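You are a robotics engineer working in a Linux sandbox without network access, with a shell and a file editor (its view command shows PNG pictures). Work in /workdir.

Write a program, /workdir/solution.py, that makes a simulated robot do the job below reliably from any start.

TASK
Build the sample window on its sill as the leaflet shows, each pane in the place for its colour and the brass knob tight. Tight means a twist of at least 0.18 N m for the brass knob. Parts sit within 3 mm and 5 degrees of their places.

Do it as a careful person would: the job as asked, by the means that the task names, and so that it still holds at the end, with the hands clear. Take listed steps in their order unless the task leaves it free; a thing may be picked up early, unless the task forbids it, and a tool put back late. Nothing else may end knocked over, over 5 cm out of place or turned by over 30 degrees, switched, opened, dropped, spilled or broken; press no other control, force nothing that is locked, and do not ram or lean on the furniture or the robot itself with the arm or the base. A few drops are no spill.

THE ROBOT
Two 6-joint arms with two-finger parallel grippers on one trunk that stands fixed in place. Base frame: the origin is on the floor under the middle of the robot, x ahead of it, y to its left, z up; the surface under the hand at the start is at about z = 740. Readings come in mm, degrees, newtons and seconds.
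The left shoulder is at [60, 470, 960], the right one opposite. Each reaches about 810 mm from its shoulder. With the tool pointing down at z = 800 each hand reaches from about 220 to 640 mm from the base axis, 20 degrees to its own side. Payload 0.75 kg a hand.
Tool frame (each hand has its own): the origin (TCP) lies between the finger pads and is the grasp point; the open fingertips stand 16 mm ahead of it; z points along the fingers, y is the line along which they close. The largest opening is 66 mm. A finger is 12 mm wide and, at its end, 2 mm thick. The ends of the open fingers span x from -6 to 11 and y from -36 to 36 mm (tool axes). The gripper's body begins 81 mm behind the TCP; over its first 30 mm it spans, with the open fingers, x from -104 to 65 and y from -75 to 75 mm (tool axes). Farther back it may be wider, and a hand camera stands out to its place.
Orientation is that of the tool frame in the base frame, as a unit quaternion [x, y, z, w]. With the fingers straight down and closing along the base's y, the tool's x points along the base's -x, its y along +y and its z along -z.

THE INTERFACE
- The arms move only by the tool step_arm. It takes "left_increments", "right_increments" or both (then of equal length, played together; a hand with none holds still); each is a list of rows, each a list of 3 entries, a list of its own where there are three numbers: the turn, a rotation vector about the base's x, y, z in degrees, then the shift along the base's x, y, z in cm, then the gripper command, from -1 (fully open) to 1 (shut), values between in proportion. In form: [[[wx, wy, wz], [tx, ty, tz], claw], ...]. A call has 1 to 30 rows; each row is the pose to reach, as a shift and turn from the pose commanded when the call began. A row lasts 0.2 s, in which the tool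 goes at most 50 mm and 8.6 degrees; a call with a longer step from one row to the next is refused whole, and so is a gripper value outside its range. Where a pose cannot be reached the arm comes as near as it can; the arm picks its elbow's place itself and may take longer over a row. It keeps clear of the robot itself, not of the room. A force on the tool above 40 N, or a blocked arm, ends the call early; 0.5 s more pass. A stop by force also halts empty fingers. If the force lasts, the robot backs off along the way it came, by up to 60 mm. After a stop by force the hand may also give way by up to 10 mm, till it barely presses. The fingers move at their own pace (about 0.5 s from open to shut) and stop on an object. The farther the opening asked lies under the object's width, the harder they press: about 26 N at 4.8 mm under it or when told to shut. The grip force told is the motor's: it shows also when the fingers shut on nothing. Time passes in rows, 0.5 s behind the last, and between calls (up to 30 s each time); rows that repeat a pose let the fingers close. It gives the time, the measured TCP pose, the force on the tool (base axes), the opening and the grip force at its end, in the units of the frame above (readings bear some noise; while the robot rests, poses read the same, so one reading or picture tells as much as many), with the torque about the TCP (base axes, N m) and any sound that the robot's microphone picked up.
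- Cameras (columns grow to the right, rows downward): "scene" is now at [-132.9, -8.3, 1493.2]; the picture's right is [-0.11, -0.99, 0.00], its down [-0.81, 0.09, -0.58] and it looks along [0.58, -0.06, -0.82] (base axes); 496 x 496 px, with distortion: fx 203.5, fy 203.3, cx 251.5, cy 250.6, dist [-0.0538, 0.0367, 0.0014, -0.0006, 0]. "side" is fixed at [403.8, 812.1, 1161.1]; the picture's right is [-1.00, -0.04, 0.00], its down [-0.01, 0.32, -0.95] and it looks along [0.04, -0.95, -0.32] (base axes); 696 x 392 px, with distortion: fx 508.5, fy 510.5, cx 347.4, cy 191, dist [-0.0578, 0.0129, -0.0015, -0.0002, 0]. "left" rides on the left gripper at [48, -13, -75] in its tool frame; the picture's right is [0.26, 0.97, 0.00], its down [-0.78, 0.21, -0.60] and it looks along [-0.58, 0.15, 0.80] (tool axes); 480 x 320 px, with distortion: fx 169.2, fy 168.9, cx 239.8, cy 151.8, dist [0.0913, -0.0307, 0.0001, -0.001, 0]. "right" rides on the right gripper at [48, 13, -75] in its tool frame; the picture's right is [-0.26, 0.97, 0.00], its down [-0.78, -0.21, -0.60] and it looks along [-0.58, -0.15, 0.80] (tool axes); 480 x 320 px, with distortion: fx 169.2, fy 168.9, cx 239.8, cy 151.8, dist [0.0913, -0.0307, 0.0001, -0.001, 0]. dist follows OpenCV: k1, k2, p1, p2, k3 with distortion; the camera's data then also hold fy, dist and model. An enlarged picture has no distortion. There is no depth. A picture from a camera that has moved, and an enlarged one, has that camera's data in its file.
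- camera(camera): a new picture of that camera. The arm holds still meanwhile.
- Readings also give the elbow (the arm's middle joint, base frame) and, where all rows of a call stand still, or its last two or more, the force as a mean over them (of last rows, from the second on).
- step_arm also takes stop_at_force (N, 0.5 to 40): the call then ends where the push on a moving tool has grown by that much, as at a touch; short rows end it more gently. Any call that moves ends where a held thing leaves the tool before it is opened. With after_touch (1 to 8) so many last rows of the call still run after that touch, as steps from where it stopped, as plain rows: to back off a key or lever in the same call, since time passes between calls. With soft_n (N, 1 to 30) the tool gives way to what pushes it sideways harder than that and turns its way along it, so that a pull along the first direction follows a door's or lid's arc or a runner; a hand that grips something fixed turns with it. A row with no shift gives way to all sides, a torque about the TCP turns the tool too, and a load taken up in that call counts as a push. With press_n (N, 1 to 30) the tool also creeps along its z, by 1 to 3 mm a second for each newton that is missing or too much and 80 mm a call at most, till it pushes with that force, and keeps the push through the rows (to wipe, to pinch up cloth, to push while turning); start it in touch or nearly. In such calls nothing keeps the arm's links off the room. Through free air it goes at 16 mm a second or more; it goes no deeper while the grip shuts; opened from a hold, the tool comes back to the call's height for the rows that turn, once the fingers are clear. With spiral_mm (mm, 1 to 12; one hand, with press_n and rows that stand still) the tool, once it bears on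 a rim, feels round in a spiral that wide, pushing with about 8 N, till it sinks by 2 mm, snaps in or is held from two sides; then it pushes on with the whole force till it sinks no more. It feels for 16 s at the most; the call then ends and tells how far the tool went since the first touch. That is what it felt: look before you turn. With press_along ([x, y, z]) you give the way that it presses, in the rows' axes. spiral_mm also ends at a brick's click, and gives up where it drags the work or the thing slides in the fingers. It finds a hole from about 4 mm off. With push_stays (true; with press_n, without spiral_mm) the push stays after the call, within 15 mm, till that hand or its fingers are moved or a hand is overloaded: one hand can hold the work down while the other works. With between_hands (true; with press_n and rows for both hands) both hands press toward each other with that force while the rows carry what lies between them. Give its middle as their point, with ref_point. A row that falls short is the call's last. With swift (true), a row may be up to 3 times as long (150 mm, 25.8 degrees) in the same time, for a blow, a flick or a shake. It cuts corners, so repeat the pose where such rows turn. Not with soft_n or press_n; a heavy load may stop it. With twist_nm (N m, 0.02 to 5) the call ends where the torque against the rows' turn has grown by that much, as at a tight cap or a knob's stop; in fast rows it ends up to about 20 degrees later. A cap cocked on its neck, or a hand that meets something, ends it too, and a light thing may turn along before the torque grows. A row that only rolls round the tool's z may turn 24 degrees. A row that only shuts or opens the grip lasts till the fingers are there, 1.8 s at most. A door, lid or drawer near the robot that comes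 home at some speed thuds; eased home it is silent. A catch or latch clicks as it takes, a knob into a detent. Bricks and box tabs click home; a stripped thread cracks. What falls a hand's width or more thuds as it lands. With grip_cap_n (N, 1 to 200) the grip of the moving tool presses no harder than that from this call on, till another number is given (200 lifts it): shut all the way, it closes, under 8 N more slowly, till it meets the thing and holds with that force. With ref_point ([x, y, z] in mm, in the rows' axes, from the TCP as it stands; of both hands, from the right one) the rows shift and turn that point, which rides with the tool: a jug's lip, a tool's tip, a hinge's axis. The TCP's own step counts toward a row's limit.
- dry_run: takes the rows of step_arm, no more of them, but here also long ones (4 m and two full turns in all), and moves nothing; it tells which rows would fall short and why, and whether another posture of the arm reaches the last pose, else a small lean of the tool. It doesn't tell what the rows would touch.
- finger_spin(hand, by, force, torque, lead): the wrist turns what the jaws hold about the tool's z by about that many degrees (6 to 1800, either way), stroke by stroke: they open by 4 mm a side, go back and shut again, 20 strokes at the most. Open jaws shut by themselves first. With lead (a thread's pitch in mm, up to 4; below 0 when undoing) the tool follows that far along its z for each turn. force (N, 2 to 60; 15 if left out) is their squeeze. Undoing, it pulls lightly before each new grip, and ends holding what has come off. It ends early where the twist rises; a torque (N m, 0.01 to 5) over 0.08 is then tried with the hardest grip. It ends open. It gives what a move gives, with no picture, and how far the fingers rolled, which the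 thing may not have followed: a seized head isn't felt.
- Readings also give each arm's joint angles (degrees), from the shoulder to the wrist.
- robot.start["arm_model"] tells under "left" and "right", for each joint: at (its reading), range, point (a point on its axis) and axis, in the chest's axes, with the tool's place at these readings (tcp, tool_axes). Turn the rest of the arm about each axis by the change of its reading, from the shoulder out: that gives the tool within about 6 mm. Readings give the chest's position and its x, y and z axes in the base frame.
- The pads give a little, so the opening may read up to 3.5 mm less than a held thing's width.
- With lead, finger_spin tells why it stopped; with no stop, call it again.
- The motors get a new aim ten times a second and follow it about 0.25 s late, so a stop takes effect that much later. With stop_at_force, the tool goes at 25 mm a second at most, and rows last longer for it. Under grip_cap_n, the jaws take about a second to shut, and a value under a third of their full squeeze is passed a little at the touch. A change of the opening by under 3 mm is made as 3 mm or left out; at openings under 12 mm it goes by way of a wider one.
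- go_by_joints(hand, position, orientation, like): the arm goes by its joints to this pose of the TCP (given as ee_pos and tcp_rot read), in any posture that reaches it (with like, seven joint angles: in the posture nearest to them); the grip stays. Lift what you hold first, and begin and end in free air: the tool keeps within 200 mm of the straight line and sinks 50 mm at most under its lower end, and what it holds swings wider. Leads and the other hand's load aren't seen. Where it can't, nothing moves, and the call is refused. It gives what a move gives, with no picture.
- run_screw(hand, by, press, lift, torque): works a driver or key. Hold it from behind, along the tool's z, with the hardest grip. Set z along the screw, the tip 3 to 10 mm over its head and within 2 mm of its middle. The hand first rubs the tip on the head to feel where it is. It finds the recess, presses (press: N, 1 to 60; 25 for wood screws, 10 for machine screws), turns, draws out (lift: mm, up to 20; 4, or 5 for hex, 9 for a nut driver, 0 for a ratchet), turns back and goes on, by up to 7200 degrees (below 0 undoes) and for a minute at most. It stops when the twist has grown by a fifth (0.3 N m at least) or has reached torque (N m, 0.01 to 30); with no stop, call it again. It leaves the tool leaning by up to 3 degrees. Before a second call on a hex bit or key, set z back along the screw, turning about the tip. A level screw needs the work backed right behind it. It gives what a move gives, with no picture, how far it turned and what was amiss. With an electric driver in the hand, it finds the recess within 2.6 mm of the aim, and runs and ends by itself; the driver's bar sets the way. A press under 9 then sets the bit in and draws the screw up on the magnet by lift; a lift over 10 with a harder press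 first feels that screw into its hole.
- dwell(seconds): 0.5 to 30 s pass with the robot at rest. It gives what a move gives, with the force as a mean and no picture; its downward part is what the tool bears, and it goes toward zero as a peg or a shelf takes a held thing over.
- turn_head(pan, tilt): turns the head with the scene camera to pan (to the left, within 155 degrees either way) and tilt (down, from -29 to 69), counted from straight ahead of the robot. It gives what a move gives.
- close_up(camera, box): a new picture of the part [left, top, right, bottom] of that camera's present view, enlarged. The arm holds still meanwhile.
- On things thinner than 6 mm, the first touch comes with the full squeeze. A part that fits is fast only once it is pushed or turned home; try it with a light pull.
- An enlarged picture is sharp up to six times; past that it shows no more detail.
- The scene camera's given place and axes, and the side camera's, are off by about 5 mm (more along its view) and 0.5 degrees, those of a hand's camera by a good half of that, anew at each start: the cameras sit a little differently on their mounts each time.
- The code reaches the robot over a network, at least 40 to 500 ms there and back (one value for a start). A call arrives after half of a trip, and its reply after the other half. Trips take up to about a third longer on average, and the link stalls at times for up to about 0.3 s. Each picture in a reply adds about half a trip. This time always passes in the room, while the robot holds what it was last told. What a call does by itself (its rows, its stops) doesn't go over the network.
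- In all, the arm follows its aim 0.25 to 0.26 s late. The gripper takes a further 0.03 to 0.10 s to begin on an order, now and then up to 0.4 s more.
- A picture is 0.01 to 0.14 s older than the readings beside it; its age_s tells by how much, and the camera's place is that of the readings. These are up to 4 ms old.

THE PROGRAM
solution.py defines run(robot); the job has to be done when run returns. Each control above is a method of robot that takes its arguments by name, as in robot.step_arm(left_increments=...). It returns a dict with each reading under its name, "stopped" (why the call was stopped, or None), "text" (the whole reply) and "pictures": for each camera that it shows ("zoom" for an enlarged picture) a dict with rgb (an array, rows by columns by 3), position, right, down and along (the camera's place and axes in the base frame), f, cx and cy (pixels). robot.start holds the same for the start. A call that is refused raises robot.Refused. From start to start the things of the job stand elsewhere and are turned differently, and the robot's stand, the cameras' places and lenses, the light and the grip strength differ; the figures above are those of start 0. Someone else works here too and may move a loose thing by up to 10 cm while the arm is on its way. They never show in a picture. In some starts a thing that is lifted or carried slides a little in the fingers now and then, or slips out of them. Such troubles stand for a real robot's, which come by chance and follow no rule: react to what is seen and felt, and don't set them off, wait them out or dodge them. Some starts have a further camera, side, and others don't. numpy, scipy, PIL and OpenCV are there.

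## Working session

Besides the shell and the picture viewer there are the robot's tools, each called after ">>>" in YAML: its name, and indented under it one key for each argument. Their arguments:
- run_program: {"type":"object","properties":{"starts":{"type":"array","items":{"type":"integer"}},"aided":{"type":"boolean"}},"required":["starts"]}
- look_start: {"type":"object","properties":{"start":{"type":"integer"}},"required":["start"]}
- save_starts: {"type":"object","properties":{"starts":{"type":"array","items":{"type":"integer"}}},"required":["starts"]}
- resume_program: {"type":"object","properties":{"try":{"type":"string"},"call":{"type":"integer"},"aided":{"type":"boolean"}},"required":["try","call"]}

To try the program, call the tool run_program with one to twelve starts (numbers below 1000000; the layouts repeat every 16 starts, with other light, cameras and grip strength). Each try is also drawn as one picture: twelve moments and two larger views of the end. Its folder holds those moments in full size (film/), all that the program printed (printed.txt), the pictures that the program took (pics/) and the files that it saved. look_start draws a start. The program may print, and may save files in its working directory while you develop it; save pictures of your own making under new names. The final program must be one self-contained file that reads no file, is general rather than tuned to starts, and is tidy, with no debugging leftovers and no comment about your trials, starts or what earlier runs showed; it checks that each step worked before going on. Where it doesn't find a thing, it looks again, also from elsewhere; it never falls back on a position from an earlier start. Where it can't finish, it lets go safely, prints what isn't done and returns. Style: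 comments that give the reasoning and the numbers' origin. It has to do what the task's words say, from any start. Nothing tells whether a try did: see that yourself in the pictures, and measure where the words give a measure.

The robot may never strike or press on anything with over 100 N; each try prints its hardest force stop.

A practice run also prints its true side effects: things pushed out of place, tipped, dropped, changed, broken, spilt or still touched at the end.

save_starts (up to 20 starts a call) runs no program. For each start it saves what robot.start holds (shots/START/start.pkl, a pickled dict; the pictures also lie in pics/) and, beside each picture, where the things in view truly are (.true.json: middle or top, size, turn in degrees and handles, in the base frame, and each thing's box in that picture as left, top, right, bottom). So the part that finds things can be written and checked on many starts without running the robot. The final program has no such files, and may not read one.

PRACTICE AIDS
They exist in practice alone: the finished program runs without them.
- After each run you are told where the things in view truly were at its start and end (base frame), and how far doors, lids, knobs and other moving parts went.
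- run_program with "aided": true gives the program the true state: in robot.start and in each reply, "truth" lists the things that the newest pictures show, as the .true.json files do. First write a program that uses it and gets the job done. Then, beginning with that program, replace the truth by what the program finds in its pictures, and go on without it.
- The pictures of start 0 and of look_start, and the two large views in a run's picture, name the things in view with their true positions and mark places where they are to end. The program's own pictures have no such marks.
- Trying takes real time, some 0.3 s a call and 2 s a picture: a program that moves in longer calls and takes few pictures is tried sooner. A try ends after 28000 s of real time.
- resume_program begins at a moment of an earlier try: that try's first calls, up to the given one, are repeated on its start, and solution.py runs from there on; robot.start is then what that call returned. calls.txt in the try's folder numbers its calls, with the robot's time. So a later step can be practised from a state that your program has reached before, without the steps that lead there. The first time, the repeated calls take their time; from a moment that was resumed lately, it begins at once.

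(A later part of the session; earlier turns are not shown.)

```bash
cd /workdir; sed -n 261,500p src/h_job.py
```

```text
    def seat(self, hand, name, seat):
        """Lines a held part up over its guides, sinks it as far as the hand can follow, and lets go."""
        rig, world = self.rig, self.world

        def tool(height):
            return raised(world.pose('sill') @ seat.relative, height) @ inv(world.relative[name])

        def off():
            """The leading points against the mouths of their guides, in the sill's axes."""
            return (apply(inv(world.pose('sill')) @ world.pose(name), seat.leading)
                    - apply(raised(seat.relative, seat.entry), seat.leading))

        def look(slip=.2):
            mouths = apply(raised(world.pose('sill') @ seat.relative, seat.entry), seat.leading)
            share = self.follow(hand, rig.shots(('scene', apply(world.pose('sill'), corners_of('sill'))), ('scene', mouths, 50),
                                                (hand,), (hand, mouths, 25)), slip, ('sill', SLID / 2))
            print('      seen %.2f' % share, off().ravel(), 'tilt', gap(world.pose('sill') @ seat.relative, world.pose(name))[3:] / DEG,
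                  'hand', gap(inv(held), inv(world.relative[name])) / spread(1, 1), rig.reply[hand + '_contact_force'])
            if share < SEEN:
                raise Setback(f'the {name} or the sill is not where it should be')

        held = world.relative[name]
        self.go(hand, seat.hover @ inv(world.relative[name]))
        look(1.5)
        fall = self.planner.fall(hand, name, seat)
        self.planner.tried.append((hand, tool(0)))
        rig.slide(hand, tool(seat.entry + NEAR))
        print('   q', world.joints[hand] / DEG, 'fall', fall)
        trim, swoops = np.zeros(6), 0
        for attempt in range(6):
            for k in range(10):
                height = 6 if swoops < 2 else 1.5
                swoops += 1
                trim += rig.swoop(hand, tool(seat.entry + height), trim, apply(world.relative[name], seat.leading)) / min(swoops, 6)
                print('     swoop', off().ravel())
                if height > 2:
                    look()
                elif (np.abs(off()[:, :2]) < seat.play * (1 + k / 8)).all() and off()[:, 2].max() < 2.8:
                    break
            rig.dip(hand, off()[:, 2].mean() + seat.bite + 1)
            look(.5)
            if off()[:, 2].max() > -seat.bite:
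                rig.dip(hand, 3)
                look(.5)
            if off()[:, 2].max() < -seat.bite:
                break
            print('   MISSED')
            rig.slide(hand, tool(seat.entry + 12), 4)
            look(1)
        else:
            raise Setback(f'the {name} does not go in')
        if fall < seat.entry - 16:
            rig.slide(hand, tool(seat.entry - 12), 1.5, False)
            look(.5)
        rig.slide(hand, tool(fall - 1), 3, False)
        look(.5)
        print('   let go at', off()[:, 2] + seat.entry)
        world.put(name, 'sill', seat.relative, spread((.7, .7, 2), .7))
        self.release(hand)
        self.absorb(self.watch(hand, name), (name, spread((1, 1, 5 + fall / 2), (1, 5, 1))))
        self.seats[name] = seat
        print('   left', gap(seat.relative, world.relative[name]) / spread(1, 1))
        if not self.home(name):
            raise Setback(f'the {name} has not gone home')

    def home(self, name):
        """Whether a part is in its seat within the task's 3 mm and 5 degrees."""
        if name not in self.seats or self.world.carrier.get(name) != 'sill':
            return False
        off = gap(self.seats[name].relative, self.world.relative[name])
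        return norm(off[:3]) < 3 and norm(off[3:]) < 5 * DEG

    def fit(self, names, x, z):
        """Takes the handiest of these like parts to its place in the window."""
        world = self.world
        if any(self.home(n) and self.seats[n].relative[0, 3] == x for n in names):
            return
        names = [n for n in names if not self.home(n) and n in world.carrier]
        if not names:
            raise Setback('the part is not to be found')
        for _ in range(8):
            names = [n for n in names if world.carrier[n] in SIDES] or names
            routes = {n: r for n in names if (r := self.planner.route(n, seats_for(world.pose('sill'), n, x, z)))}
            if not routes:
                if not any(self.loosen_up(n) for n in names):
                    raise Setback(f'the {names[0]} is out of reach')
                continue
            name = min(routes, key=lambda n: routes[n][0])
            _, hand, grip, (act, *how) = routes[name]
            print(name, desc(hand, grip, world.pose(name)), act, 'cost %.1f' % routes[name][0])
            self.park(OTHER[hand])
            if world.carrier[name] != hand:
                self.take(hand, name, grip)
            if act == 'seat':
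                return self.seat(hand, name, how[0])
            (self.hand_over if act == 'pass' else self.lay_down)(hand, name, *how)
        raise Setback(f'the {names[0]} finds no grip that serves')

    def loosen_up(self, name):
        """Does something that may bring a part within reach. False if nothing is left to try."""
        carrier = self.world.carrier[name]
        if carrier in LOADS and self.draw_near(carrier):
            return True
        self.planner.dare += 2
        return self.planner.dare <= 4

    def fetch(self, name):
        """Brings a loose part to the front if the built window would cut it off."""
        world = self.world
        if name not in world.carrier:
            raise Setback(f'the {name} is not to be found')
        while not self.planner.starts(name, self.planner.room(name)) and self.loosen_up(name):
            pass
        seats = [s for names, x, z in STEPS if name in names for s in seats_for(world.pose('sill'), name, x, z)]
        route = self.planner.fetch(name, seats)
        if route:
            _, hand, grip, (_, pose) = route
            print('fetch', name, desc(hand, grip, world.pose(name)), pose[:2, 3])
            self.park(OTHER[hand])
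            if world.carrier[name] != hand:
                self.take(hand, name, grip)
            self.lay_down(hand, name, pose)

    def tighten(self):
        """Screws the knob down in strokes, till the pads slip on it with more than the task's twist.

        They slip at about 0.01 N m per newton of grip. The twist is read after each leg of a stroke,
        against that of strokes with open fingers; a long slip would roll the pads off the knob.
        """
        rig, world = self.rig, self.world

        def stud(height):
            return apply(world.pose('mullion'), (0, 0, RAIL_TOP + height))

        def height():
            return world.pose('knob')[2, 3] - stud(0)[2]

        def tool(heading, sink=0):
            return frame(stud(max(height(), 0) - sink)) @ turn('z', heading) @ grip.pose

        def arc(start, end, rows, sink=0):
            return [world.readings_for(hand, tool(h, sink)) for h in np.linspace(start, end, rows + 1)[1:]]

        def stroke(sink, idle):
            """Turns leg by leg till the twist is 0.1 N m over idle, and swings back open. Gives the excess of each leg."""
            aims, twists = rig.leads(hand, arc(first, last, 8 * legs, sink))[0], []
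            for leg in range(legs):
                if not rig.play(hand, aims[8 * leg:8 * leg + 8]):
                    raise Setback('the hand was stopped at the knob')
                twists.append(rig.twist(hand, stud(0)) - idle[leg])
                if twists[-1] > .1 and rig.claw[hand] == 1:
                    break
            rig.grip(hand, grip.width + 12, 3)
            rig.glide(hand, arc(first - len(twists) * span, first, 4 * len(twists)))
            return twists

        plan = self.planner.strokes(stud(0))
        if plan is None:
            raise Setback('the knob is out of reach on its stud')
        hand, grip, first, last = plan
        legs = round((first - last) / (24 * DEG))
        span = (first - last) / legs
        print('strokes', desc(hand, grip, np.eye(4)), (first - last) / DEG)
        self.park(OTHER[hand])
        rig.grip(hand, grip.width + 2 * LEEWAY, 3)
        self.go(hand, backed(tool(first), BACK))
        if self.absorb(self.watch(hand, 'knob'), ('sill', SLID / 2), ('knob', spread(2, 1))) < SEEN:
            raise Setback('the knob is not on its stud')
        for back in BACK, 22, 0:
            rig.reach(hand, backed(tool(first), back), [(0, 0, PAD)], 3)
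        idle, turns, slips = np.mean([stroke(0, np.zeros(legs)) for _ in range(3)], 0), 0, []
        print('   idle', idle)
        # Each slip takes the knob a little farther, and eight readings are good to 0.02 N m.
        while len(slips) < 8 and turns < 2 * THREAD:
            self.absorb(rig.shots(('scene', stud(0), 160), (hand, stud(height() + 12), 30)), ('sill', SLID / 4))
            rig.reach(hand, tool(first), [(0, 0, PAD)], 1.2)
            rig.grip(hand, 0, 4)
            if abs(world.opening[hand] - grip.width + 1) > 3:
                raise Setback('the knob is not between the fingers')
            force = rig.reply[hand + '_gripper_force']
            twists = stroke(1.5 if turns < 1 else .3, idle)  # the thread catches under a light push
            slips = slips + twists if twists[0] > .1 else []
            turned = (len(twists) - (twists[-1] > .1)) * span / (2 * np.pi)
            turns += turned
            print('   stroke turns %.2f height %.1f grip %.0f' % (turns, height(), force), np.array(twists))
            world.relative['knob'] = raised(world.relative['knob'], -np.clip(turned, 0, max(height(), 0)))
            world.loosen('knob', spread((.2, .2, .4), .2))
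            world.loosen('mullion', spread(.05, .1))
        self.withdraw(hand)
        world.absorb(self.watch(hand, 'knob'))
        print('   knob height', height(), 'twist', np.mean(slips or [0]))
        if len(slips) < 8 or np.mean(slips) < TIGHT or height() > 2:
            raise Setback('the knob is not surely tight')

    # ------------------------------------------------------------ the whole

    def back_off(self):
        """After a setback: frees empty fingers, and draws both hands away from what they were at."""
        for hand in sorted(SIDES, key=lambda hand: bool(self.world.held(hand))):
            if not self.world.held(hand) and self.rig.claw[hand] == 1:
                self.rig.grip(hand, self.world.opening[hand] + 2 * LEEWAY)
            if norm(gap(self.world.pose(hand), PARKED[hand])[:3]) > 40:
                self.withdraw(hand)

    def attempt(self, step, *arguments):
        """Takes a step; after each setback, looks at all again and takes it anew."""
        for tries in range(6):
            try:
                if tries:
                    self.back_off()
                    self.survey()
                step(*arguments)
                self.planner.dare, self.planner.tried = 0, []
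                return
            except (Setback, self.robot.Refused) as setback:
                print('SETBACK', setback)
                reason = setback
        raise Setback(reason)

    def steps(self):
        yield self.wake,
        for name in LOOSE:
            yield self.fetch, name
        for block in LOADS:
            yield self.draw_near, block
        for step in STEPS:
            yield self.fit, *step
        yield self.tighten,
        for block in self.origins:
            yield self.push_back, block
        for hand in SIDES:
            yield self.park, hand
```

```bash
cd /workdir; cat dev/v.sh dev/looks.py dev/ed.py dev/tr.py dev/lib.py; ls runs | tail -30; for s in 51 57; do echo == $s; grep -n "strokes\|idle\|stroke turns\|knob height" runs/029_start$s/printed.txt | cut -c1-160; done
```

```text
#!/bin/bash
# usage: v.sh DIR [from-step] [to-step] [all]
f=$1/printed.txt
awk -v a="${2:-0}" -v b="${3:-99}" '/^== /{s=($2=="end")?98:$2+0} (s>=a&&s<=b)' $f | grep -v '^$' | grep -v "None \['stops so far[^,]*, the hardest at [0-9]* N'\]" | if [ -z "$4" ]; then grep -v '^  look\|swoop\|seen\|search\|groove\|  q \[\|  width\|let go at'; else cat; fi | cut -c1-${W:-200}
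import sys,cv2,numpy as np
d=sys.argv[1]; ims=[cv2.imread('%s/look%03d.jpg'%(d,int(i))) for i in sys.argv[2:]]
W=max(i.shape[1] for i in ims)
cv2.imwrite('/tmp/a.png',np.vstack([np.pad(i,((0,2),(0,W-i.shape[1]),(0,0))) for i in ims]))
def edit(path, *pairs):
    path='/workdir/src/'+path if '/' not in path else path
    s=open(path).read()
    for a,b in pairs:
        if isinstance(a,tuple):
            i=s.index(a[0]); j=s.index(a[1],i) if a[1] else len(s); s=s[:i]+b+s[j:]
        else:
            assert s.count(a)==1,(path,a,s.count(a)); s=s.replace(a,b)
    open(path,'w').write(s)
exec(open('/workdir/dev/lib.py').read())
TN={'window mullion':['mullion'],'window stile':list(STILES),'frosted pane':['frosted'],'bronze pane':['bronze'],'tinted pane':['blue'],'solar pane':['green'],'glazing bar':list(BARS),'head rail':['rail'],'brass knob':['knob'],'window sill':['sill'],'post block':['post block'],'pane block':['pane block']}
def world_of(look):
    w=World(); w.__dict__.update(copy.deepcopy(look['before'])); w.table=Solid(w.table,'table'); return w
def centre(w,n):
    c=np.vstack([s.corners for s in SHAPES[PARTS[n]]]); return apply(w.pose(n),(c.min(0)+c.max(0))/2)
def truth_at(L,call):
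    out={}
    for k,a,r in L['calls'][max(0,call-4):call]:
        got={}
        for t in r.get('truth',[]): got.setdefault(t['name'],[]).append(t)
        out.update(got)
    return out
def errors(L,i):
    w=world_of(L['looks'][i+1]); call=L['looks'][i]['call']; out={}
    for name,ts in truth_at(L,call).items():
        for t in ts:
            ns=[n for n in TN.get(name,[]) if n in w.carrier]
            if ns:
                n=min(ns,key=lambda n:norm(centre(w,n)-t['centre'])); out[n]=centre(w,n)-t['centre']
    return out
if __name__=='__main__':
    L=pickle.load(open(sys.argv[1]+'/log.pkl','rb'))
    for i in range(int(sys.argv[2]),int(sys.argv[3])+1): print(i,L['looks'][i]['call'],' '.join('%s %s'%(n,np.round(e,1)) for n,e in errors(L,i).items() if len(sys.argv)<5 or any(a in n for a in sys.argv[4:])))
import glob,sys
exec(''.join(open(f).read() for f in sorted(glob.glob('/workdir/src/[a-y]_*.py'))+['/workdir/dev/devtools.py']))
from PIL import Image
def grid(ims,cols,out):
    H=max(i.shape[0] for i in ims); W=max(i.shape[1] for i in ims)
    ims=[np.pad(i,((0,H-i.shape[0]),(0,W-i.shape[1]),(0,0))) for i in ims]; ims+=[ims[0]*0]*(-len(ims)%cols)
    Image.fromarray(np.vstack([np.hstack(ims[i:i+cols]) for i in range(0,len(ims),cols)])).save(out)
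021_start0
022_start0
023_start0
024_start0
025_start32
025_start33
025_start34
025_start35
026_start34
027_start36
027_start37
027_start38
027_start39
027_start40
027_start41
027_start42
027_start43
028_start42
029_start44
029_start45
029_start46
029_start47
029_start48
029_start49
029_start50
029_start51
029_start56
029_start57
029_start58
029_start59
== 51
448:strokes R w27 at(0,16) tilt 45 az 0 camdn 130.0
451:   idle [0.32 0.16 0.17 0.33 0.41]
453:   stroke turns 0.36 height 5.6 grip 21 [-0.   -0.01 -0.06  0.03  0.08]
455:   stroke turns 0.72 height 5.1 grip 21 [0.04 0.07 0.04 0.03 0.09]
457:   stroke turns 1.08 height 4.6 grip 22 [0.01 0.07 0.03 0.07 0.07]
459:   stroke turns 1.44 height 3.2 grip 21 [0.05 0.06 0.02 0.02 0.03]
461:   stroke turns 1.73 height 2.6 grip 21 [-0.02  0.04  0.02  0.05  0.12]
463:   stroke turns 1.73 height 2.3 grip 21 [0.14]
465:   stroke turns 2.09 height 2.1 grip 21 [ 0.05  0.05  0.04  0.02 -0.01]
467:   stroke turns 2.46 height 1.8 grip 21 [0.01 0.07 0.05 0.06 0.01]
469:   stroke turns 2.82 height 1.3 grip 21 [ 0.07  0.05  0.03  0.   -0.02]
== 57
437:strokes R w27 at(0,16) tilt 35 az 0 camdn 144.99999999999997
440:   idle [0.29 0.18 0.   0.19 0.3  0.33]
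442:   stroke turns 0.40 height 4.9 grip 33 [-0.02  0.07  0.05  0.04  0.    0.04]
444:   stroke turns 0.81 height 4.9 grip 33 [ 0.01  0.08  0.01  0.04 -0.   -0.01]
446:   stroke turns 1.21 height 4.4 grip 33 [-0.01  0.05  0.05 -0.01  0.03  0.06]
448:   stroke turns 1.61 height 3.9 grip 33 [ 0.03  0.06  0.07  0.03  0.02 -0.09]
450:   stroke turns 2.01 height 3.8 grip 33 [0.05 0.03 0.06 0.05 0.02 0.06]
```

```bash
cd /workdir; grep -n "knob" runs/029_start58/printed.txt | grep -v "look" | cut -c1-200 | head -40; grep -n "knob" runs/029_start59/printed.txt | cut -c1-220 | head -40
```

```text
14:   search knob 4.7 0.27
30:   search knob 4.8 0.27
50:fetch knob R w27 at(0,20) tilt 25 az 46 camdn [ 260. -100.]
52:   search knob 5.4 0.27
55:   search knob 5.5 0.23
61:SETBACK the knob slipped out of the right hand
80:   search knob 2.8 0.16
82:fetch knob R w27 at(0,20) tilt 10 az 1 camdn [ 290. -260.]
84:   search knob 3.4 0.18
87:   search knob 2.8 0.19
414:knob R w27 at(0,20) tilt 20 az -31 camdn seat cost 0.5
416:   search knob 3.5 0.25
419:   search knob 3.6 0.24
541:SETBACK the knob does not go in
14:   search knob 4.1 0.27
31:   search knob 4.3 0.27
32:  look 8 (#10) 0.2s s s s blue 55 0.60, bronze 74 0.56, far stile 86 0.66, first bar 57 0.72, frosted 59 0.67, green 67 0.77, knob 51 0.63, mullion 99 0.64, near stile 60 0.93, pane block 367 0.72, post block 329 0.77
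33:  look 9 (#27) 0.1s l blue 2 0.96, far stile 38 0.90, first bar 15 0.70, frosted 3 0.93, knob 4 0.73, left 39 0.92, mullion 39 0.81, near stile 8 0.95, pane block 12 0.74, post block 97 0.83, rail 34 0.77, second bar 
34:  look 10 (#27) 0.2s l l blue 3 0.95, far stile 43 0.89, knob 4 0.85, left 89 0.92, pane block 12 0.79, post block 55 0.89, rail 150 0.95, second bar 17 0.83, sill 158 0.78
35:  look 11 (#27) 0.2s l l bronze 10 0.71, far stile 5 0.95, first bar 86 0.84, green 7 0.87, knob 11 0.72, left 92 0.92, pane block 56 0.78, post block 29 0.84, rail 156 0.84, second bar 23 0.90, sill 161 0.74
38:  look 14 (#27) 0.2s l l blue 34 0.76, bronze 3 0.58, frosted 41 0.59, green 19 0.77, knob 3 0.51, left 89 0.94, pane block 133 0.74, post block 1 0.83, rail 134 0.92, second bar 34 0.81, sill 310 0.85
42:  look 17 (#46) 0.2s r r blue 9 0.96, bronze 19 0.72, far stile 15 0.86, first bar 36 0.83, frosted 12 0.96, green 14 0.90, knob 5 0.75, mullion 14 0.91, near stile 16 0.92, pane block 104 0.86, post block 66 0.90, ra
44:  look 19 (#46) 0.2s r r bronze 8 0.43, first bar 80 0.82, green 5 0.58, knob 3 0.87, mullion 1 0.85, near stile 12 0.73, pane block 30 0.66, post block 23 0.82, rail 188 0.80, right 92 0.80, second bar 5 0.96, sill 2
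45:  look 20 (#46) 0.2s r r blue 10 0.82, bronze 8 0.57, first bar 81 0.80, frosted 9 0.83, green 24 0.48, knob 19 0.37, pane block 142 0.67, rail 61 0.84, right 91 0.81, sill 164 0.75
51:fetch knob L w27 at(0,20) tilt 25 az -26 camdn [320. -20.]
52:  look 21 (#53) 0.3s s l l far stile 32 0.50, knob 111 0.50, left 103 0.95, post block 81 0.75, rail 120 0.92, sill 299 0.77
53:   search knob 5.2 0.27
54:  look 22 (#53) 0.4s s l l far stile 32 0.50, knob 109 0.56, left 104 0.95, post block 81 0.75, rail 120 0.92, sill 298 0.78
55:   MOVED knob 0.5019801755225298 [ -0.9   -0.23   0.33  -0.05  -0.   -86.27]
57:  look 23 (#58) 0.1s s s s blue 52 0.57, bronze 74 0.59, far stile 86 0.66, first bar 51 0.77, frosted 59 0.69, green 66 0.77, knob 49 0.58, mullion 99 0.63, near stile 61 0.91, pane block 359 0.72, post block 330 0.7
59:  look 24 (#58) 0.3s s s s blue 52 0.57, bronze 74 0.59, far stile 86 0.66, first bar 51 0.77, frosted 59 0.69, green 66 0.77, knob 44 0.59, mullion 99 0.63, near stile 61 0.91, pane block 359 0.72, post block 330 0.7
60:  look 25 (#58) 0.1s s s s blue 52 0.57, bronze 74 0.59, far stile 86 0.66, first bar 51 0.77, frosted 59 0.69, green 66 0.78, knob 44 0.62, mullion 99 0.63, near stile 61 0.91, pane block 359 0.72, post block 330 0.7
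62:  look 26 (#58) 0.3s s s s blue 52 0.57, bronze 74 0.59, far stile 86 0.66, first bar 51 0.77, frosted 59 0.69, green 66 0.78, knob 41 0.59, mullion 99 0.63, near stile 61 0.91, pane block 359 0.72, post block 330 0.7
63:  look 27 (#58) 0.1s s s s blue 52 0.57, bronze 74 0.59, far stile 86 0.66, first bar 51 0.77, frosted 59 0.69, green 66 0.78, knob 41 0.61, mullion 99 0.63, near stile 61 0.91, pane block 359 0.72, post block 330 0.7
65:  look 28 (#58) 0.3s s s s blue 52 0.57, bronze 74 0.59, far stile 86 0.66, first bar 51 0.77, frosted 59 0.68, green 66 0.77, knob 40 0.61, mullion 99 0.63, near stile 61 0.91, pane block 332 0.70, post block 330 0.7
66:  look 29 (#58) 0.1s s s s blue 52 0.57, bronze 74 0.59, far stile 86 0.66, first bar 51 0.77, frosted 59 0.69, green 66 0.78, knob 40 0.62, mullion 99 0.63, near stile 61 0.91, pane block 355 0.72, post block 330 0.7
68:  look 30 (#58) 0.2s s s s blue 52 0.57, bronze 74 0.59, far stile 86 0.66, first bar 51 0.77, frosted 59 0.69, green 66 0.78, knob 40 0.62, mullion 99 0.63, near stile 61 0.91, pane block 355 0.72, post block 330 0.7
69:  look 31 (#58) 0.1s s s s blue 52 0.57, bronze 74 0.59, far stile 86 0.66, first bar 51 0.79, frosted 59 0.69, green 66 0.79, knob 40 0.62, mullion 99 0.62, near stile 61 0.91, pane block 350 0.72, post block 330 0.7
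71:  look 32 (#58) 0.2s s s s blue 52 0.57, bronze 74 0.59, far stile 86 0.66, first bar 51 0.79, frosted 59 0.69, green 66 0.79, knob 40 0.62, mullion 99 0.62, near stile 61 0.91, pane block 350 0.72, post block 330 0.7
72:  look 33 (#58) 0.1s s s s blue 52 0.57, bronze 74 0.59, far stile 86 0.66, first bar 52 0.79, frosted 59 0.70, green 66 0.78, knob 40 0.62, mullion 99 0.63, near stile 61 0.91, pane block 344 0.71, post block 330 0.7
74:  look 34 (#58) 0.2s s s s blue 52 0.57, bronze 74 0.59, far stile 86 0.66, first bar 50 0.83, frosted 59 0.70, green 66 0.78, knob 40 0.62, mullion 99 0.63, near stile 61 0.91, pane block 344 0.71, post block 330 0.7
75:  look 35 (#58) 0.1s s s s blue 52 0.57, bronze 74 0.59, far stile 86 0.66, first bar 52 0.79, frosted 59 0.69, green 66 0.78, knob 40 0.62, mullion 99 0.63, near stile 61 0.91, pane block 337 0.71, post block 330 0.7
76:   search knob 4.6 0.27
77:  look 36 (#58) 0.2s s s s blue 52 0.57, bronze 74 0.59, far stile 86 0.66, first bar 52 0.79, frosted 59 0.69, green 66 0.78, knob 42 0.63, mullion 99 0.63, near stile 61 0.91, pane block 337 0.71, post block 330 0.7
78:fetch knob L w27 at(0,20) tilt 20 az -36 camup [350. 140.]
79:  look 37 (#64) 0.2s s l l far stile 42 0.48, knob 97 0.68, left 81 0.78, post block 127 0.74, rail 131 0.91, sill 398 0.72
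80:   search knob 4.9 0.32
81:  look 38 (#64) 0.4s s l l far stile 42 0.47, knob 100 0.76, left 79 0.78, post block 127 0.74, rail 131 0.91, sill 395 0.71
82:   MOVED knob 0.6810994761309547 [ -0.67   1.97   1.01  -0.13   0.1  -61.01]
83:  look 39 (#70) 0.3s s l l far stile 32 0.50, knob 84 0.76, left 115 0.84, post block 83 0.76, rail 126 0.91, sill 364 0.72
84:   search knob 4.3 0.3
85:  look 40 (#70) 0.3s s l l far stile 32 0.50, knob 87 0.74, left 115 0.84, post block 83 0.76, rail 126 0.92, sill 366 0.73
88:  look 41 (#79) 0.1s s s s blue 52 0.60, bronze 74 0.59, far stile 86 0.66, first bar 53 0.81, frosted 59 0.65, green 66 0.77, knob 49 0.55, mullion 99 0.63, near stile 61 0.91, pane block 330 0.70, post block 330 0.7
90:  look 42 (#79) 0.4s s s s blue 52 0.60, bronze 74 0.59, far stile 86 0.66, first bar 53 0.81, frosted 59 0.65, green 66 0.77, knob 49 0.56, mullion 99 0.63, near stile 61 0.91, pane block 330 0.70, post block 330 0.7
```

```bash
cd /workdir; sed -n '50,95p;414,470p' runs/029_start58/printed.txt | grep -v "s s s blue" | cut -c1-220
```

```text
fetch knob R w27 at(0,20) tilt 25 az 46 camdn [ 260. -100.]
  look 21 (#52) 0.1s s r r knob 112 0.53, right 94 0.95, sill 492 0.66
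   search knob 5.4 0.27
  look 22 (#52) 0.3s s r r knob 118 0.50, right 95 0.95, sill 491 0.67
  look 23 (#57) 0.2s s r r knob 110 0.56, right 113 0.94, sill 583 0.58
   search knob 5.5 0.23
  look 24 (#57) 0.4s s r r knob 103 0.61, right 113 0.94, sill 587 0.58
   width 27.0 26.2 off [ 0.24 -0.62 -0.22 -0.09  0.03 -0.14]
  look 25 (#63) 0.2s s r r knob 106 0.56, right 196 0.70, sill 437 0.71
  look 26 (#63) 0.2s s r r knob 113 0.60, right 203 0.71, sill 437 0.71
   #64 step_arm stopped in row 13 (right hand): the held thing left the tool; the commanded pose is now the measured one ['stopped in row 13 (right hand): the held thing left the tool; the commanded pose is now the measu
SETBACK the knob slipped out of the right hand
   search sill 6.2 0.35
   search pane block 4.2 0.3
   search post block 4.2 0.25
   search rail 5.2 0.34
   search first bar 4.1 0.24
   search second bar 4.1 0.32
   search knob 2.8 0.16
fetch knob R w27 at(0,20) tilt 10 az 1 camdn [ 290. -260.]
  look 40 (#76) 0.3s s r r blue 2 0.92, first bar 10 0.67, knob 64 0.46, pane block 18 0.60, rail 65 0.91, right 94 0.79, sill 634 0.71
   search knob 3.4 0.18
  look 41 (#76) 0.4s s r r blue 2 0.92, first bar 10 0.67, knob 68 0.44, pane block 19 0.58, rail 65 0.91, right 95 0.80, sill 633 0.71
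  look 42 (#81) 0.2s s r r first bar 10 0.65, knob 57 0.51, pane block 7 0.39, rail 65 0.92, right 106 0.89, sill 609 0.72
   search knob 2.8 0.19
  look 43 (#81) 0.4s s r r first bar 10 0.66, knob 61 0.45, pane block 7 0.39, rail 65 0.92, right 106 0.89, sill 610 0.72
   width 27.6 25.4 off [ 0.33  1.1  -0.24 -0.29  0.01  0.32]
  look 44 (#87) 0.4s s r r blue 5 0.74, knob 106 0.34, pane block 23 0.62, right 194 0.54, sill 611 0.72
  look 45 (#87) 0.6s s r r blue 5 0.75, knob 104 0.35, pane block 23 0.62, right 191 0.55, sill 611 0.72
  look 46 (#91) 0.3s s r r first bar 109 0.86, frosted 16 0.53, knob 102 0.40, pane block 53 0.79, rail 15 0.95, right 193 0.62, sill 55 0.67
  look 47 (#91) 0.3s s r r first bar 109 0.86, frosted 16 0.50, knob 107 0.40, pane block 53 0.78, rail 15 0.95, right 198 0.61, sill 55 0.67
  look 48 (#95) 0.2s s r r first bar 132 0.86, frosted 2 0.15, knob 102 0.38, pane block 32 0.85, rail 25 0.92, right 199 0.62, sill 55 0.56
  look 49 (#95) 0.2s s r r first bar 132 0.86, frosted 2 0.15, knob 101 0.40, pane block 32 0.85, rail 25 0.92, right 197 0.63, sill 55 0.56
knob R w27 at(0,20) tilt 20 az -31 camdn seat cost 0.5
  look 200 (#744) 0.2s s r r far stile 9 0.77, knob 122 0.30, pane block 114 0.81, right 87 0.90, sill 249 0.67
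   search knob 3.5 0.25
  look 201 (#744) 0.2s s r r far stile 9 0.65, knob 122 0.30, pane block 114 0.84, right 87 0.90, sill 251 0.64
  look 202 (#749) 0.2s s r r far stile 6 0.90, knob 122 0.31, pane block 146 0.77, right 112 0.91, sill 154 0.72
   search knob 3.6 0.24
  look 203 (#749) 0.3s s r r far stile 6 0.90, knob 124 0.33, pane block 146 0.78, right 112 0.91, sill 157 0.68
   width 29.1 26.0 off [-0.14  1.36 -0.08 -0.07  0.02 -0.12]
  look 204 (#755) 0.2s s r r far stile 19 0.76, knob 110 0.35, pane block 133 0.86, right 206 0.56, sill 263 0.68
  look 205 (#755) 0.2s s r r far stile 19 0.76, knob 117 0.35, pane block 134 0.86, right 212 0.56, sill 263 0.68
  look 206 (#760) 0.5s s s r r far stile 109 0.88, first bar 162 0.91, knob 145 0.46, mullion 144 0.85, near stile 119 0.88, post block 50 0.93, rail 600 0.91, right 170 0.52, second bar 173 0.92, sill 1576 0.87
  look 207 (#760) 0.5s s s r r far stile 109 0.88, first bar 162 0.91, knob 145 0.46, mullion 144 0.85, near stile 119 0.88, post block 50 0.93, rail 600 0.91, right 170 0.52, second bar 173 0.92, sill 1576 0.87
      seen 0.46 [ -0.54 -21.56  32.32] tilt [ 1.07 -0.19 -1.03] hand [-0.56 -0.24  1.66  0.77  1.05 -1.12] [-3.1, -5.6, -5.0]
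   q [53.48 37.4  50.64 -6.38 74.44  3.51] fall 0
     swoop [0.15 0.07 2.34]
  look 208 (#767) 0.3s s s r r blue 2 0.94, far stile 109 0.86, first bar 146 0.92, knob 162 0.44, mullion 109 0.89, near stile 120 0.83, post block 47 0.93, rail 547 0.86, right 226 0.54, second bar 174 0.91, sill 1471 
  look 209 (#767) 0.3s s s r r blue 2 0.94, far stile 109 0.86, first bar 146 0.92, knob 162 0.36, mullion 109 0.89, near stile 120 0.83, post block 47 0.93, rail 547 0.86, right 226 0.47, second bar 174 0.91, sill 1471 
      seen 0.44 [0.3  0.3  2.36] tilt [-0.03  0.16 -0.13] hand [-0.6  -0.17  1.7   0.78  1.03 -1.28] [-6.1, -8.5, 1.9]
     swoop [0.16 0.17 4.68]
  look 210 (#773) 0.2s s s r r blue 3 0.96, far stile 109 0.89, first bar 146 0.92, knob 167 0.43, mullion 110 0.88, near stile 120 0.86, post block 48 0.92, rail 552 0.87, right 225 0.52, second bar 174 0.93, sill 1477 
  look 211 (#773) 0.3s s s r r blue 3 0.96, far stile 109 0.89, first bar 146 0.92, knob 167 0.35, mullion 110 0.88, near stile 120 0.86, post block 48 0.92, rail 552 0.87, right 225 0.46, second bar 174 0.93, sill 1477 
      seen 0.43 [0.26 0.04 4.16] tilt [-0.1   0.13 -0.37] hand [-0.63 -0.12  1.61  0.76  0.93 -1.36] [-3.7, -7.5, 0.1]
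     swoop [-0.06 -0.93  2.85]
     swoop [-0.91  1.35  2.36]
     swoop [ 0.19 -0.03  3.29]
     swoop [-0.08 -0.12  2.47]
  look 212 (#786) 0.5s s s r r blue 2 0.95, far stile 110 0.63, first bar 145 0.82, knob 147 0.40, mullion 113 0.53, near stile 122 0.81, post block 48 0.90, rail 546 0.28, right 204 0.51, second bar 174 0.82, sill 1473 
  look 213 (#786) 0.6s s s r r blue 2 0.95, far stile 110 0.63, first bar 145 0.82, knob 151 0.43, mullion 113 0.53, near stile 122 0.80, post block 48 0.89, rail 544 0.28, right 207 0.52, second bar 174 0.82, sill 1471 
  look 214 (#786) 0.6s s s r r blue 1 0.93, far stile 113 0.78, first bar 145 0.90, knob 144 0.43, mullion 111 0.86, near stile 130 0.85, post block 47 0.93, rail 551 0.88, right 201 0.53, second bar 173 0.91, sill 1486 
   SHIFTED sill 0.56 0.83 [-0.27 -0.09  0.08 -0.63 -0.34 -0.3 ]
      seen 0.43 [-1.2   0.31  1.82] tilt [-0.5  -1.48 -0.05] hand [-0.13 -0.03  1.17  0.6   0.67 -1.45] [9.7, 13.4, 16.4]
  look 215 (#791) 0.2s s s r r blue 1 0.92, far stile 113 0.81, first bar 144 0.89, knob 155 0.42, mullion 113 0.80, near stile 132 0.82, post block 48 0.93, rail 542 0.88, right 217 0.51, second bar 174 0.90, sill 1481 
  look 216 (#791) 0.4s s s r r blue 1 0.92, far stile 113 0.79, first bar 143 0.89, knob 155 0.43, mullion 113 0.80, near stile 134 0.85, post block 48 0.93, rail 541 0.89, right 218 0.51, second bar 174 0.90, sill 1481 
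      seen 0.42 [-1.28  0.45  1.74] tilt [-0.29 -1.87 -0.08] hand [ 0.05 -0.07  1.05  0.71  0.78 -1.56] [9.7, 13.1, 16.5]
   MISSED
  look 217 (#796) 0.5s s s r r blue 5 0.94, far stile 111 0.66, first bar 145 0.79, knob 153 0.45, mullion 131 0.70, near stile 134 0.83, post block 48 0.91, rail 570 0.45, right 203 0.52, second bar 175 0.84, sill 1536 
  look 218 (#796) 0.5s s s r r blue 5 0.94, far stile 111 0.66, first bar 145 0.79, knob 154 0.45, mullion 130 0.70, near stile 134 0.83, post block 48 0.90, rail 570 0.45, right 207 0.52, second bar 175 0.84, sill 1535 
  look 219 (#796) 0.6s s s r r blue 5 0.95, far stile 107 0.84, first bar 146 0.88, knob 149 0.44, mullion 131 0.85, near stile 122 0.85, post block 48 0.93, rail 566 0.87, right 196 0.52, second bar 175 0.91, sill 1515 
   SHIFTED sill 0.62 0.84 [0.06 0.01 0.01 0.51 0.36 0.29]
      seen 0.44 [-1.53  1.45  8.97] tilt [ 0.37  1.93 -0.62] hand [ 0.65  0.28 -0.3   1.1  -0.23 -1.81] [-2.6, -5.8, -3.5]
     swoop [0.34 0.02 3.02]
     swoop [-0.17  0.67  3.  ]
     swoop [-0.37  0.63  2.5 ]
  look 220 (#807) 0.5s s s r r blue 2 0.94, far stile 112 0.80, first bar 144 0.83, knob 143 0.42, mullion 113 0.64, near stile 125 0.85, post block 49 0.92, rail 543 0.58, right 211 0.51, second bar 174 0.87, sill 1473 
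  look 221 (#807) 0.5s s s r r blue 2 0.94, far stile 112 0.80, first bar 144 0.83, knob 142 0.43, mullion 113 0.63, near stile 125 0.85, post block 49 0.92, rail 543 0.58, right 208 0.52, second bar 174 0.87, sill 1473 
      seen 0.42 [-2.38  1.17 -0.06] tilt [ 0.73 -1.18  0.02] hand [ 0.87  0.57 -0.32  1.84 -0.09 -1.95] [11.3, 12.4, 14.5]
  look 222 (#812) 0.4s s s r r blue 2 0.94, far stile 112 0.59, first bar 143 0.75, knob 147 0.42, mullion 115 0.46, near stile 124 0.67, post block 48 0.92, rail 532 0.42, right 214 0.51, second bar 174 0.84, sill 1463 
  look 223 (#812) 0.5s s s r r blue 2 0.94, far stile 112 0.59, first bar 143 0.75, knob 147 0.42, mullion 115 0.46, near stile 124 0.67, post block 48 0.92, rail 532 0.42, right 214 0.51, second bar 174 0.84, sill 1462 
  look 224 (#812) 0.6s s s r r blue 1 0.93, far stile 115 0.80, first bar 142 0.90, knob 147 0.42, mullion 110 0.85, near stile 138 0.82, post block 48 0.93, rail 537 0.88, right 213 0.51, second bar 174 0.92, sill 1474 
   SHIFTED sill 0.59 0.84 [-0.36 -0.05  0.15 -0.51 -0.56 -0.34]
      seen 0.42 [-0.77 -0.01  0.74] tilt [ 1.12 -2.25  0.01] hand [ 0.64  0.48  0.16  2.06 -0.31 -2.34] [9.3, 12.9, 16.7]
   MISSED
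  look 225 (#817) 0.5s s s r r blue 5 0.92, far stile 108 0.52, first bar 142 0.66, knob 146 0.41, mullion 135 0.64, near stile 140 0.75, post block 48 0.90, rail 557 0.35, right 199 0.50, second bar 173 0.79, sill 1515 
  look 226 (#817) 0.5s s s r r blue 5 0.92, far stile 108 0.52, first bar 142 0.66, knob 141 0.42, mullion 136 0.65, near stile 140 0.75, post block 48 0.89, rail 557 0.35, right 196 0.51, second bar 173 0.79, sill 1516 
  look 227 (#817) 0.6s s s r r blue 6 0.96, far stile 106 0.85, first bar 143 0.91, knob 147 0.42, mullion 136 0.84, near stile 130 0.87, post block 49 0.94, rail 554 0.90, right 197 0.52, second bar 174 0.92, sill 1511 
   SHIFTED sill 0.56 0.85 [ 0.31 -0.07  0.03  0.66  0.39  0.21]
      seen 0.42 [-1.51  2.37  9.29] tilt [ 0.57  1.19 -0.47] hand [ 0.86  0.63 -0.23  2.32 -0.66 -2.81] [9.0, 10.6, 2.9]
```

```bash
cd /workdir; sed -n '50,130p' runs/029_start59/printed.txt | grep -v "s s s blue\|search" | cut -c1-320; grep -n "" runs/029_start59/calls.txt | sed -n '55,85p' | cut -c1-200
```

```text
== 04 (call 46, 117 s)
fetch knob L w27 at(0,20) tilt 25 az -26 camdn [320. -20.]
  look 21 (#53) 0.3s s l l far stile 32 0.50, knob 111 0.50, left 103 0.95, post block 81 0.75, rail 120 0.92, sill 299 0.77
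  look 22 (#53) 0.4s s l l far stile 32 0.50, knob 109 0.56, left 104 0.95, post block 81 0.75, rail 120 0.92, sill 298 0.78
   MOVED knob 0.5019801755225298 [ -0.9   -0.23   0.33  -0.05  -0.   -86.27]
SETBACK the left arm cannot reach there
fetch knob L w27 at(0,20) tilt 20 az -36 camup [350. 140.]
  look 37 (#64) 0.2s s l l far stile 42 0.48, knob 97 0.68, left 81 0.78, post block 127 0.74, rail 131 0.91, sill 398 0.72
  look 38 (#64) 0.4s s l l far stile 42 0.47, knob 100 0.76, left 79 0.78, post block 127 0.74, rail 131 0.91, sill 395 0.71
   MOVED knob 0.6810994761309547 [ -0.67   1.97   1.01  -0.13   0.1  -61.01]
  look 39 (#70) 0.3s s l l far stile 32 0.50, knob 84 0.76, left 115 0.84, post block 83 0.76, rail 126 0.91, sill 364 0.72
  look 40 (#70) 0.3s s l l far stile 32 0.50, knob 87 0.74, left 115 0.84, post block 83 0.76, rail 126 0.92, sill 366 0.73
   #72 step_arm stopped in row 5 (left hand): the force on the tool passed its limit at 40 N (the readings are from after the stop); the commanded pose is now the measured one ['stopped in row 5 (left hand): the force on the tool passed its limit at 40 N (the readings are from after the stop); the commanded pose is now
SETBACK the left hand does not get to its place
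fetch knob L w27 at(0,20) tilt 20 az 22 camup [350. 140.]
  look 55 (#84) 0.2s s l l far stile 32 0.54, knob 80 0.79, left 87 0.95, post block 81 0.74, rail 154 0.91, sill 359 0.71
  look 56 (#84) 0.3s s l l far stile 32 0.54, knob 80 0.83, left 87 0.95, post block 81 0.74, rail 154 0.91, sill 353 0.71
  look 57 (#90) 0.2s s l l far stile 32 0.55, knob 72 0.87, left 108 0.92, post block 81 0.77, rail 132 0.91, sill 356 0.73
  look 58 (#90) 0.3s s l l far stile 32 0.55, knob 72 0.87, left 108 0.92, post block 81 0.77, rail 132 0.91, sill 359 0.73
   width 27.3 33.1 off [ 1.35  1.18 -0.47 -0.08  0.21 -0.26]
  look 59 (#96) 0.4s s l l far stile 45 0.50, knob 83 0.51, left 197 0.71, pane block 6 0.48, post block 86 0.67, rail 48 0.86, sill 338 0.73
  look 60 (#96) 0.4s s l l far stile 45 0.50, knob 67 0.57, left 183 0.74, pane block 5 0.57, post block 86 0.67, rail 48 0.86, sill 338 0.73
  look 61 (#100) 0.4s s l l first bar 16 0.77, knob 92 0.46, left 213 0.68, pane block 12 0.64, rail 195 0.88, second bar 222 0.87, sill 239 0.74
  look 62 (#100) 0.4s s l l first bar 16 0.76, knob 94 0.49, left 216 0.68, pane block 12 0.64, rail 196 0.87, second bar 221 0.87, sill 239 0.75
  look 63 (#104) 0.2s s l l first bar 21 0.83, knob 94 0.51, left 216 0.69, rail 135 0.88, second bar 177 0.86, sill 205 0.60
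  look 64 (#104) 0.2s s l l first bar 21 0.83, knob 94 0.49, left 216 0.68, rail 135 0.88, second bar 177 0.86, sill 205 0.60
   laid [-0.22 -0.51 -1.41 -0.07 -0.11  0.06]
  look 65 (#111) 0.4s s l l first bar 20 0.79, knob 81 0.72, left 98 0.94, pane block 4 0.59, rail 128 0.85, second bar 183 0.86, sill 179 0.69
== 05 (call 111, 320 s)
== 06 (call 111, 320 s)
pull pane block [-58.97 -11.06  -0.15]
  look 66 (#118) 0.2s s r r blue 41 0.68, bronze 209 0.47, first bar 76 0.90, frosted 45 0.53, green 66 0.54, pane block 573 0.63, rail 2 0.83, right 85 0.57, sill 62 0.69
  look 67 (#118) 0.4s s r r blue 42 0.69, bronze 208 0.51, first bar 76 0.90, frosted 45 0.57, green 66 0.55, pane block 580 0.66, rail 2 0.84, right 85 0.57, sill 62 0.69
  look 68 (#118) 0.3s s r r blue 42 0.69, bronze 208 0.50, first bar 76 0.90, frosted 45 0.53, green 66 0.54, pane block 571 0.64, rail 2 0.84, right 85 0.57, sill 62 0.69grep: runs/029_start59/calls.txt: No such file or directory
```

```bash
cd /workdir; python3 dev/looks.py runs/029_start58 42 44 202 204; ls runs/029_start58/pics | tail -3; ls runs/029_start58 | grep -v look
```

```text
958_zoom.png
959_zoom.json
959_zoom.png
pics
printed.txt
solution.py
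state_00.pkl
state_01.pkl
state_02.pkl
state_03.pkl
state_04.pkl
state_05.pkl
state_06.pkl
state_07.pkl
state_08.pkl
state_09.pkl
state_10.pkl
state_11.pkl
state_12.pkl
state_13.pkl
state_14.pkl
state_15.pkl
state_16.pkl
state_17.pkl
```

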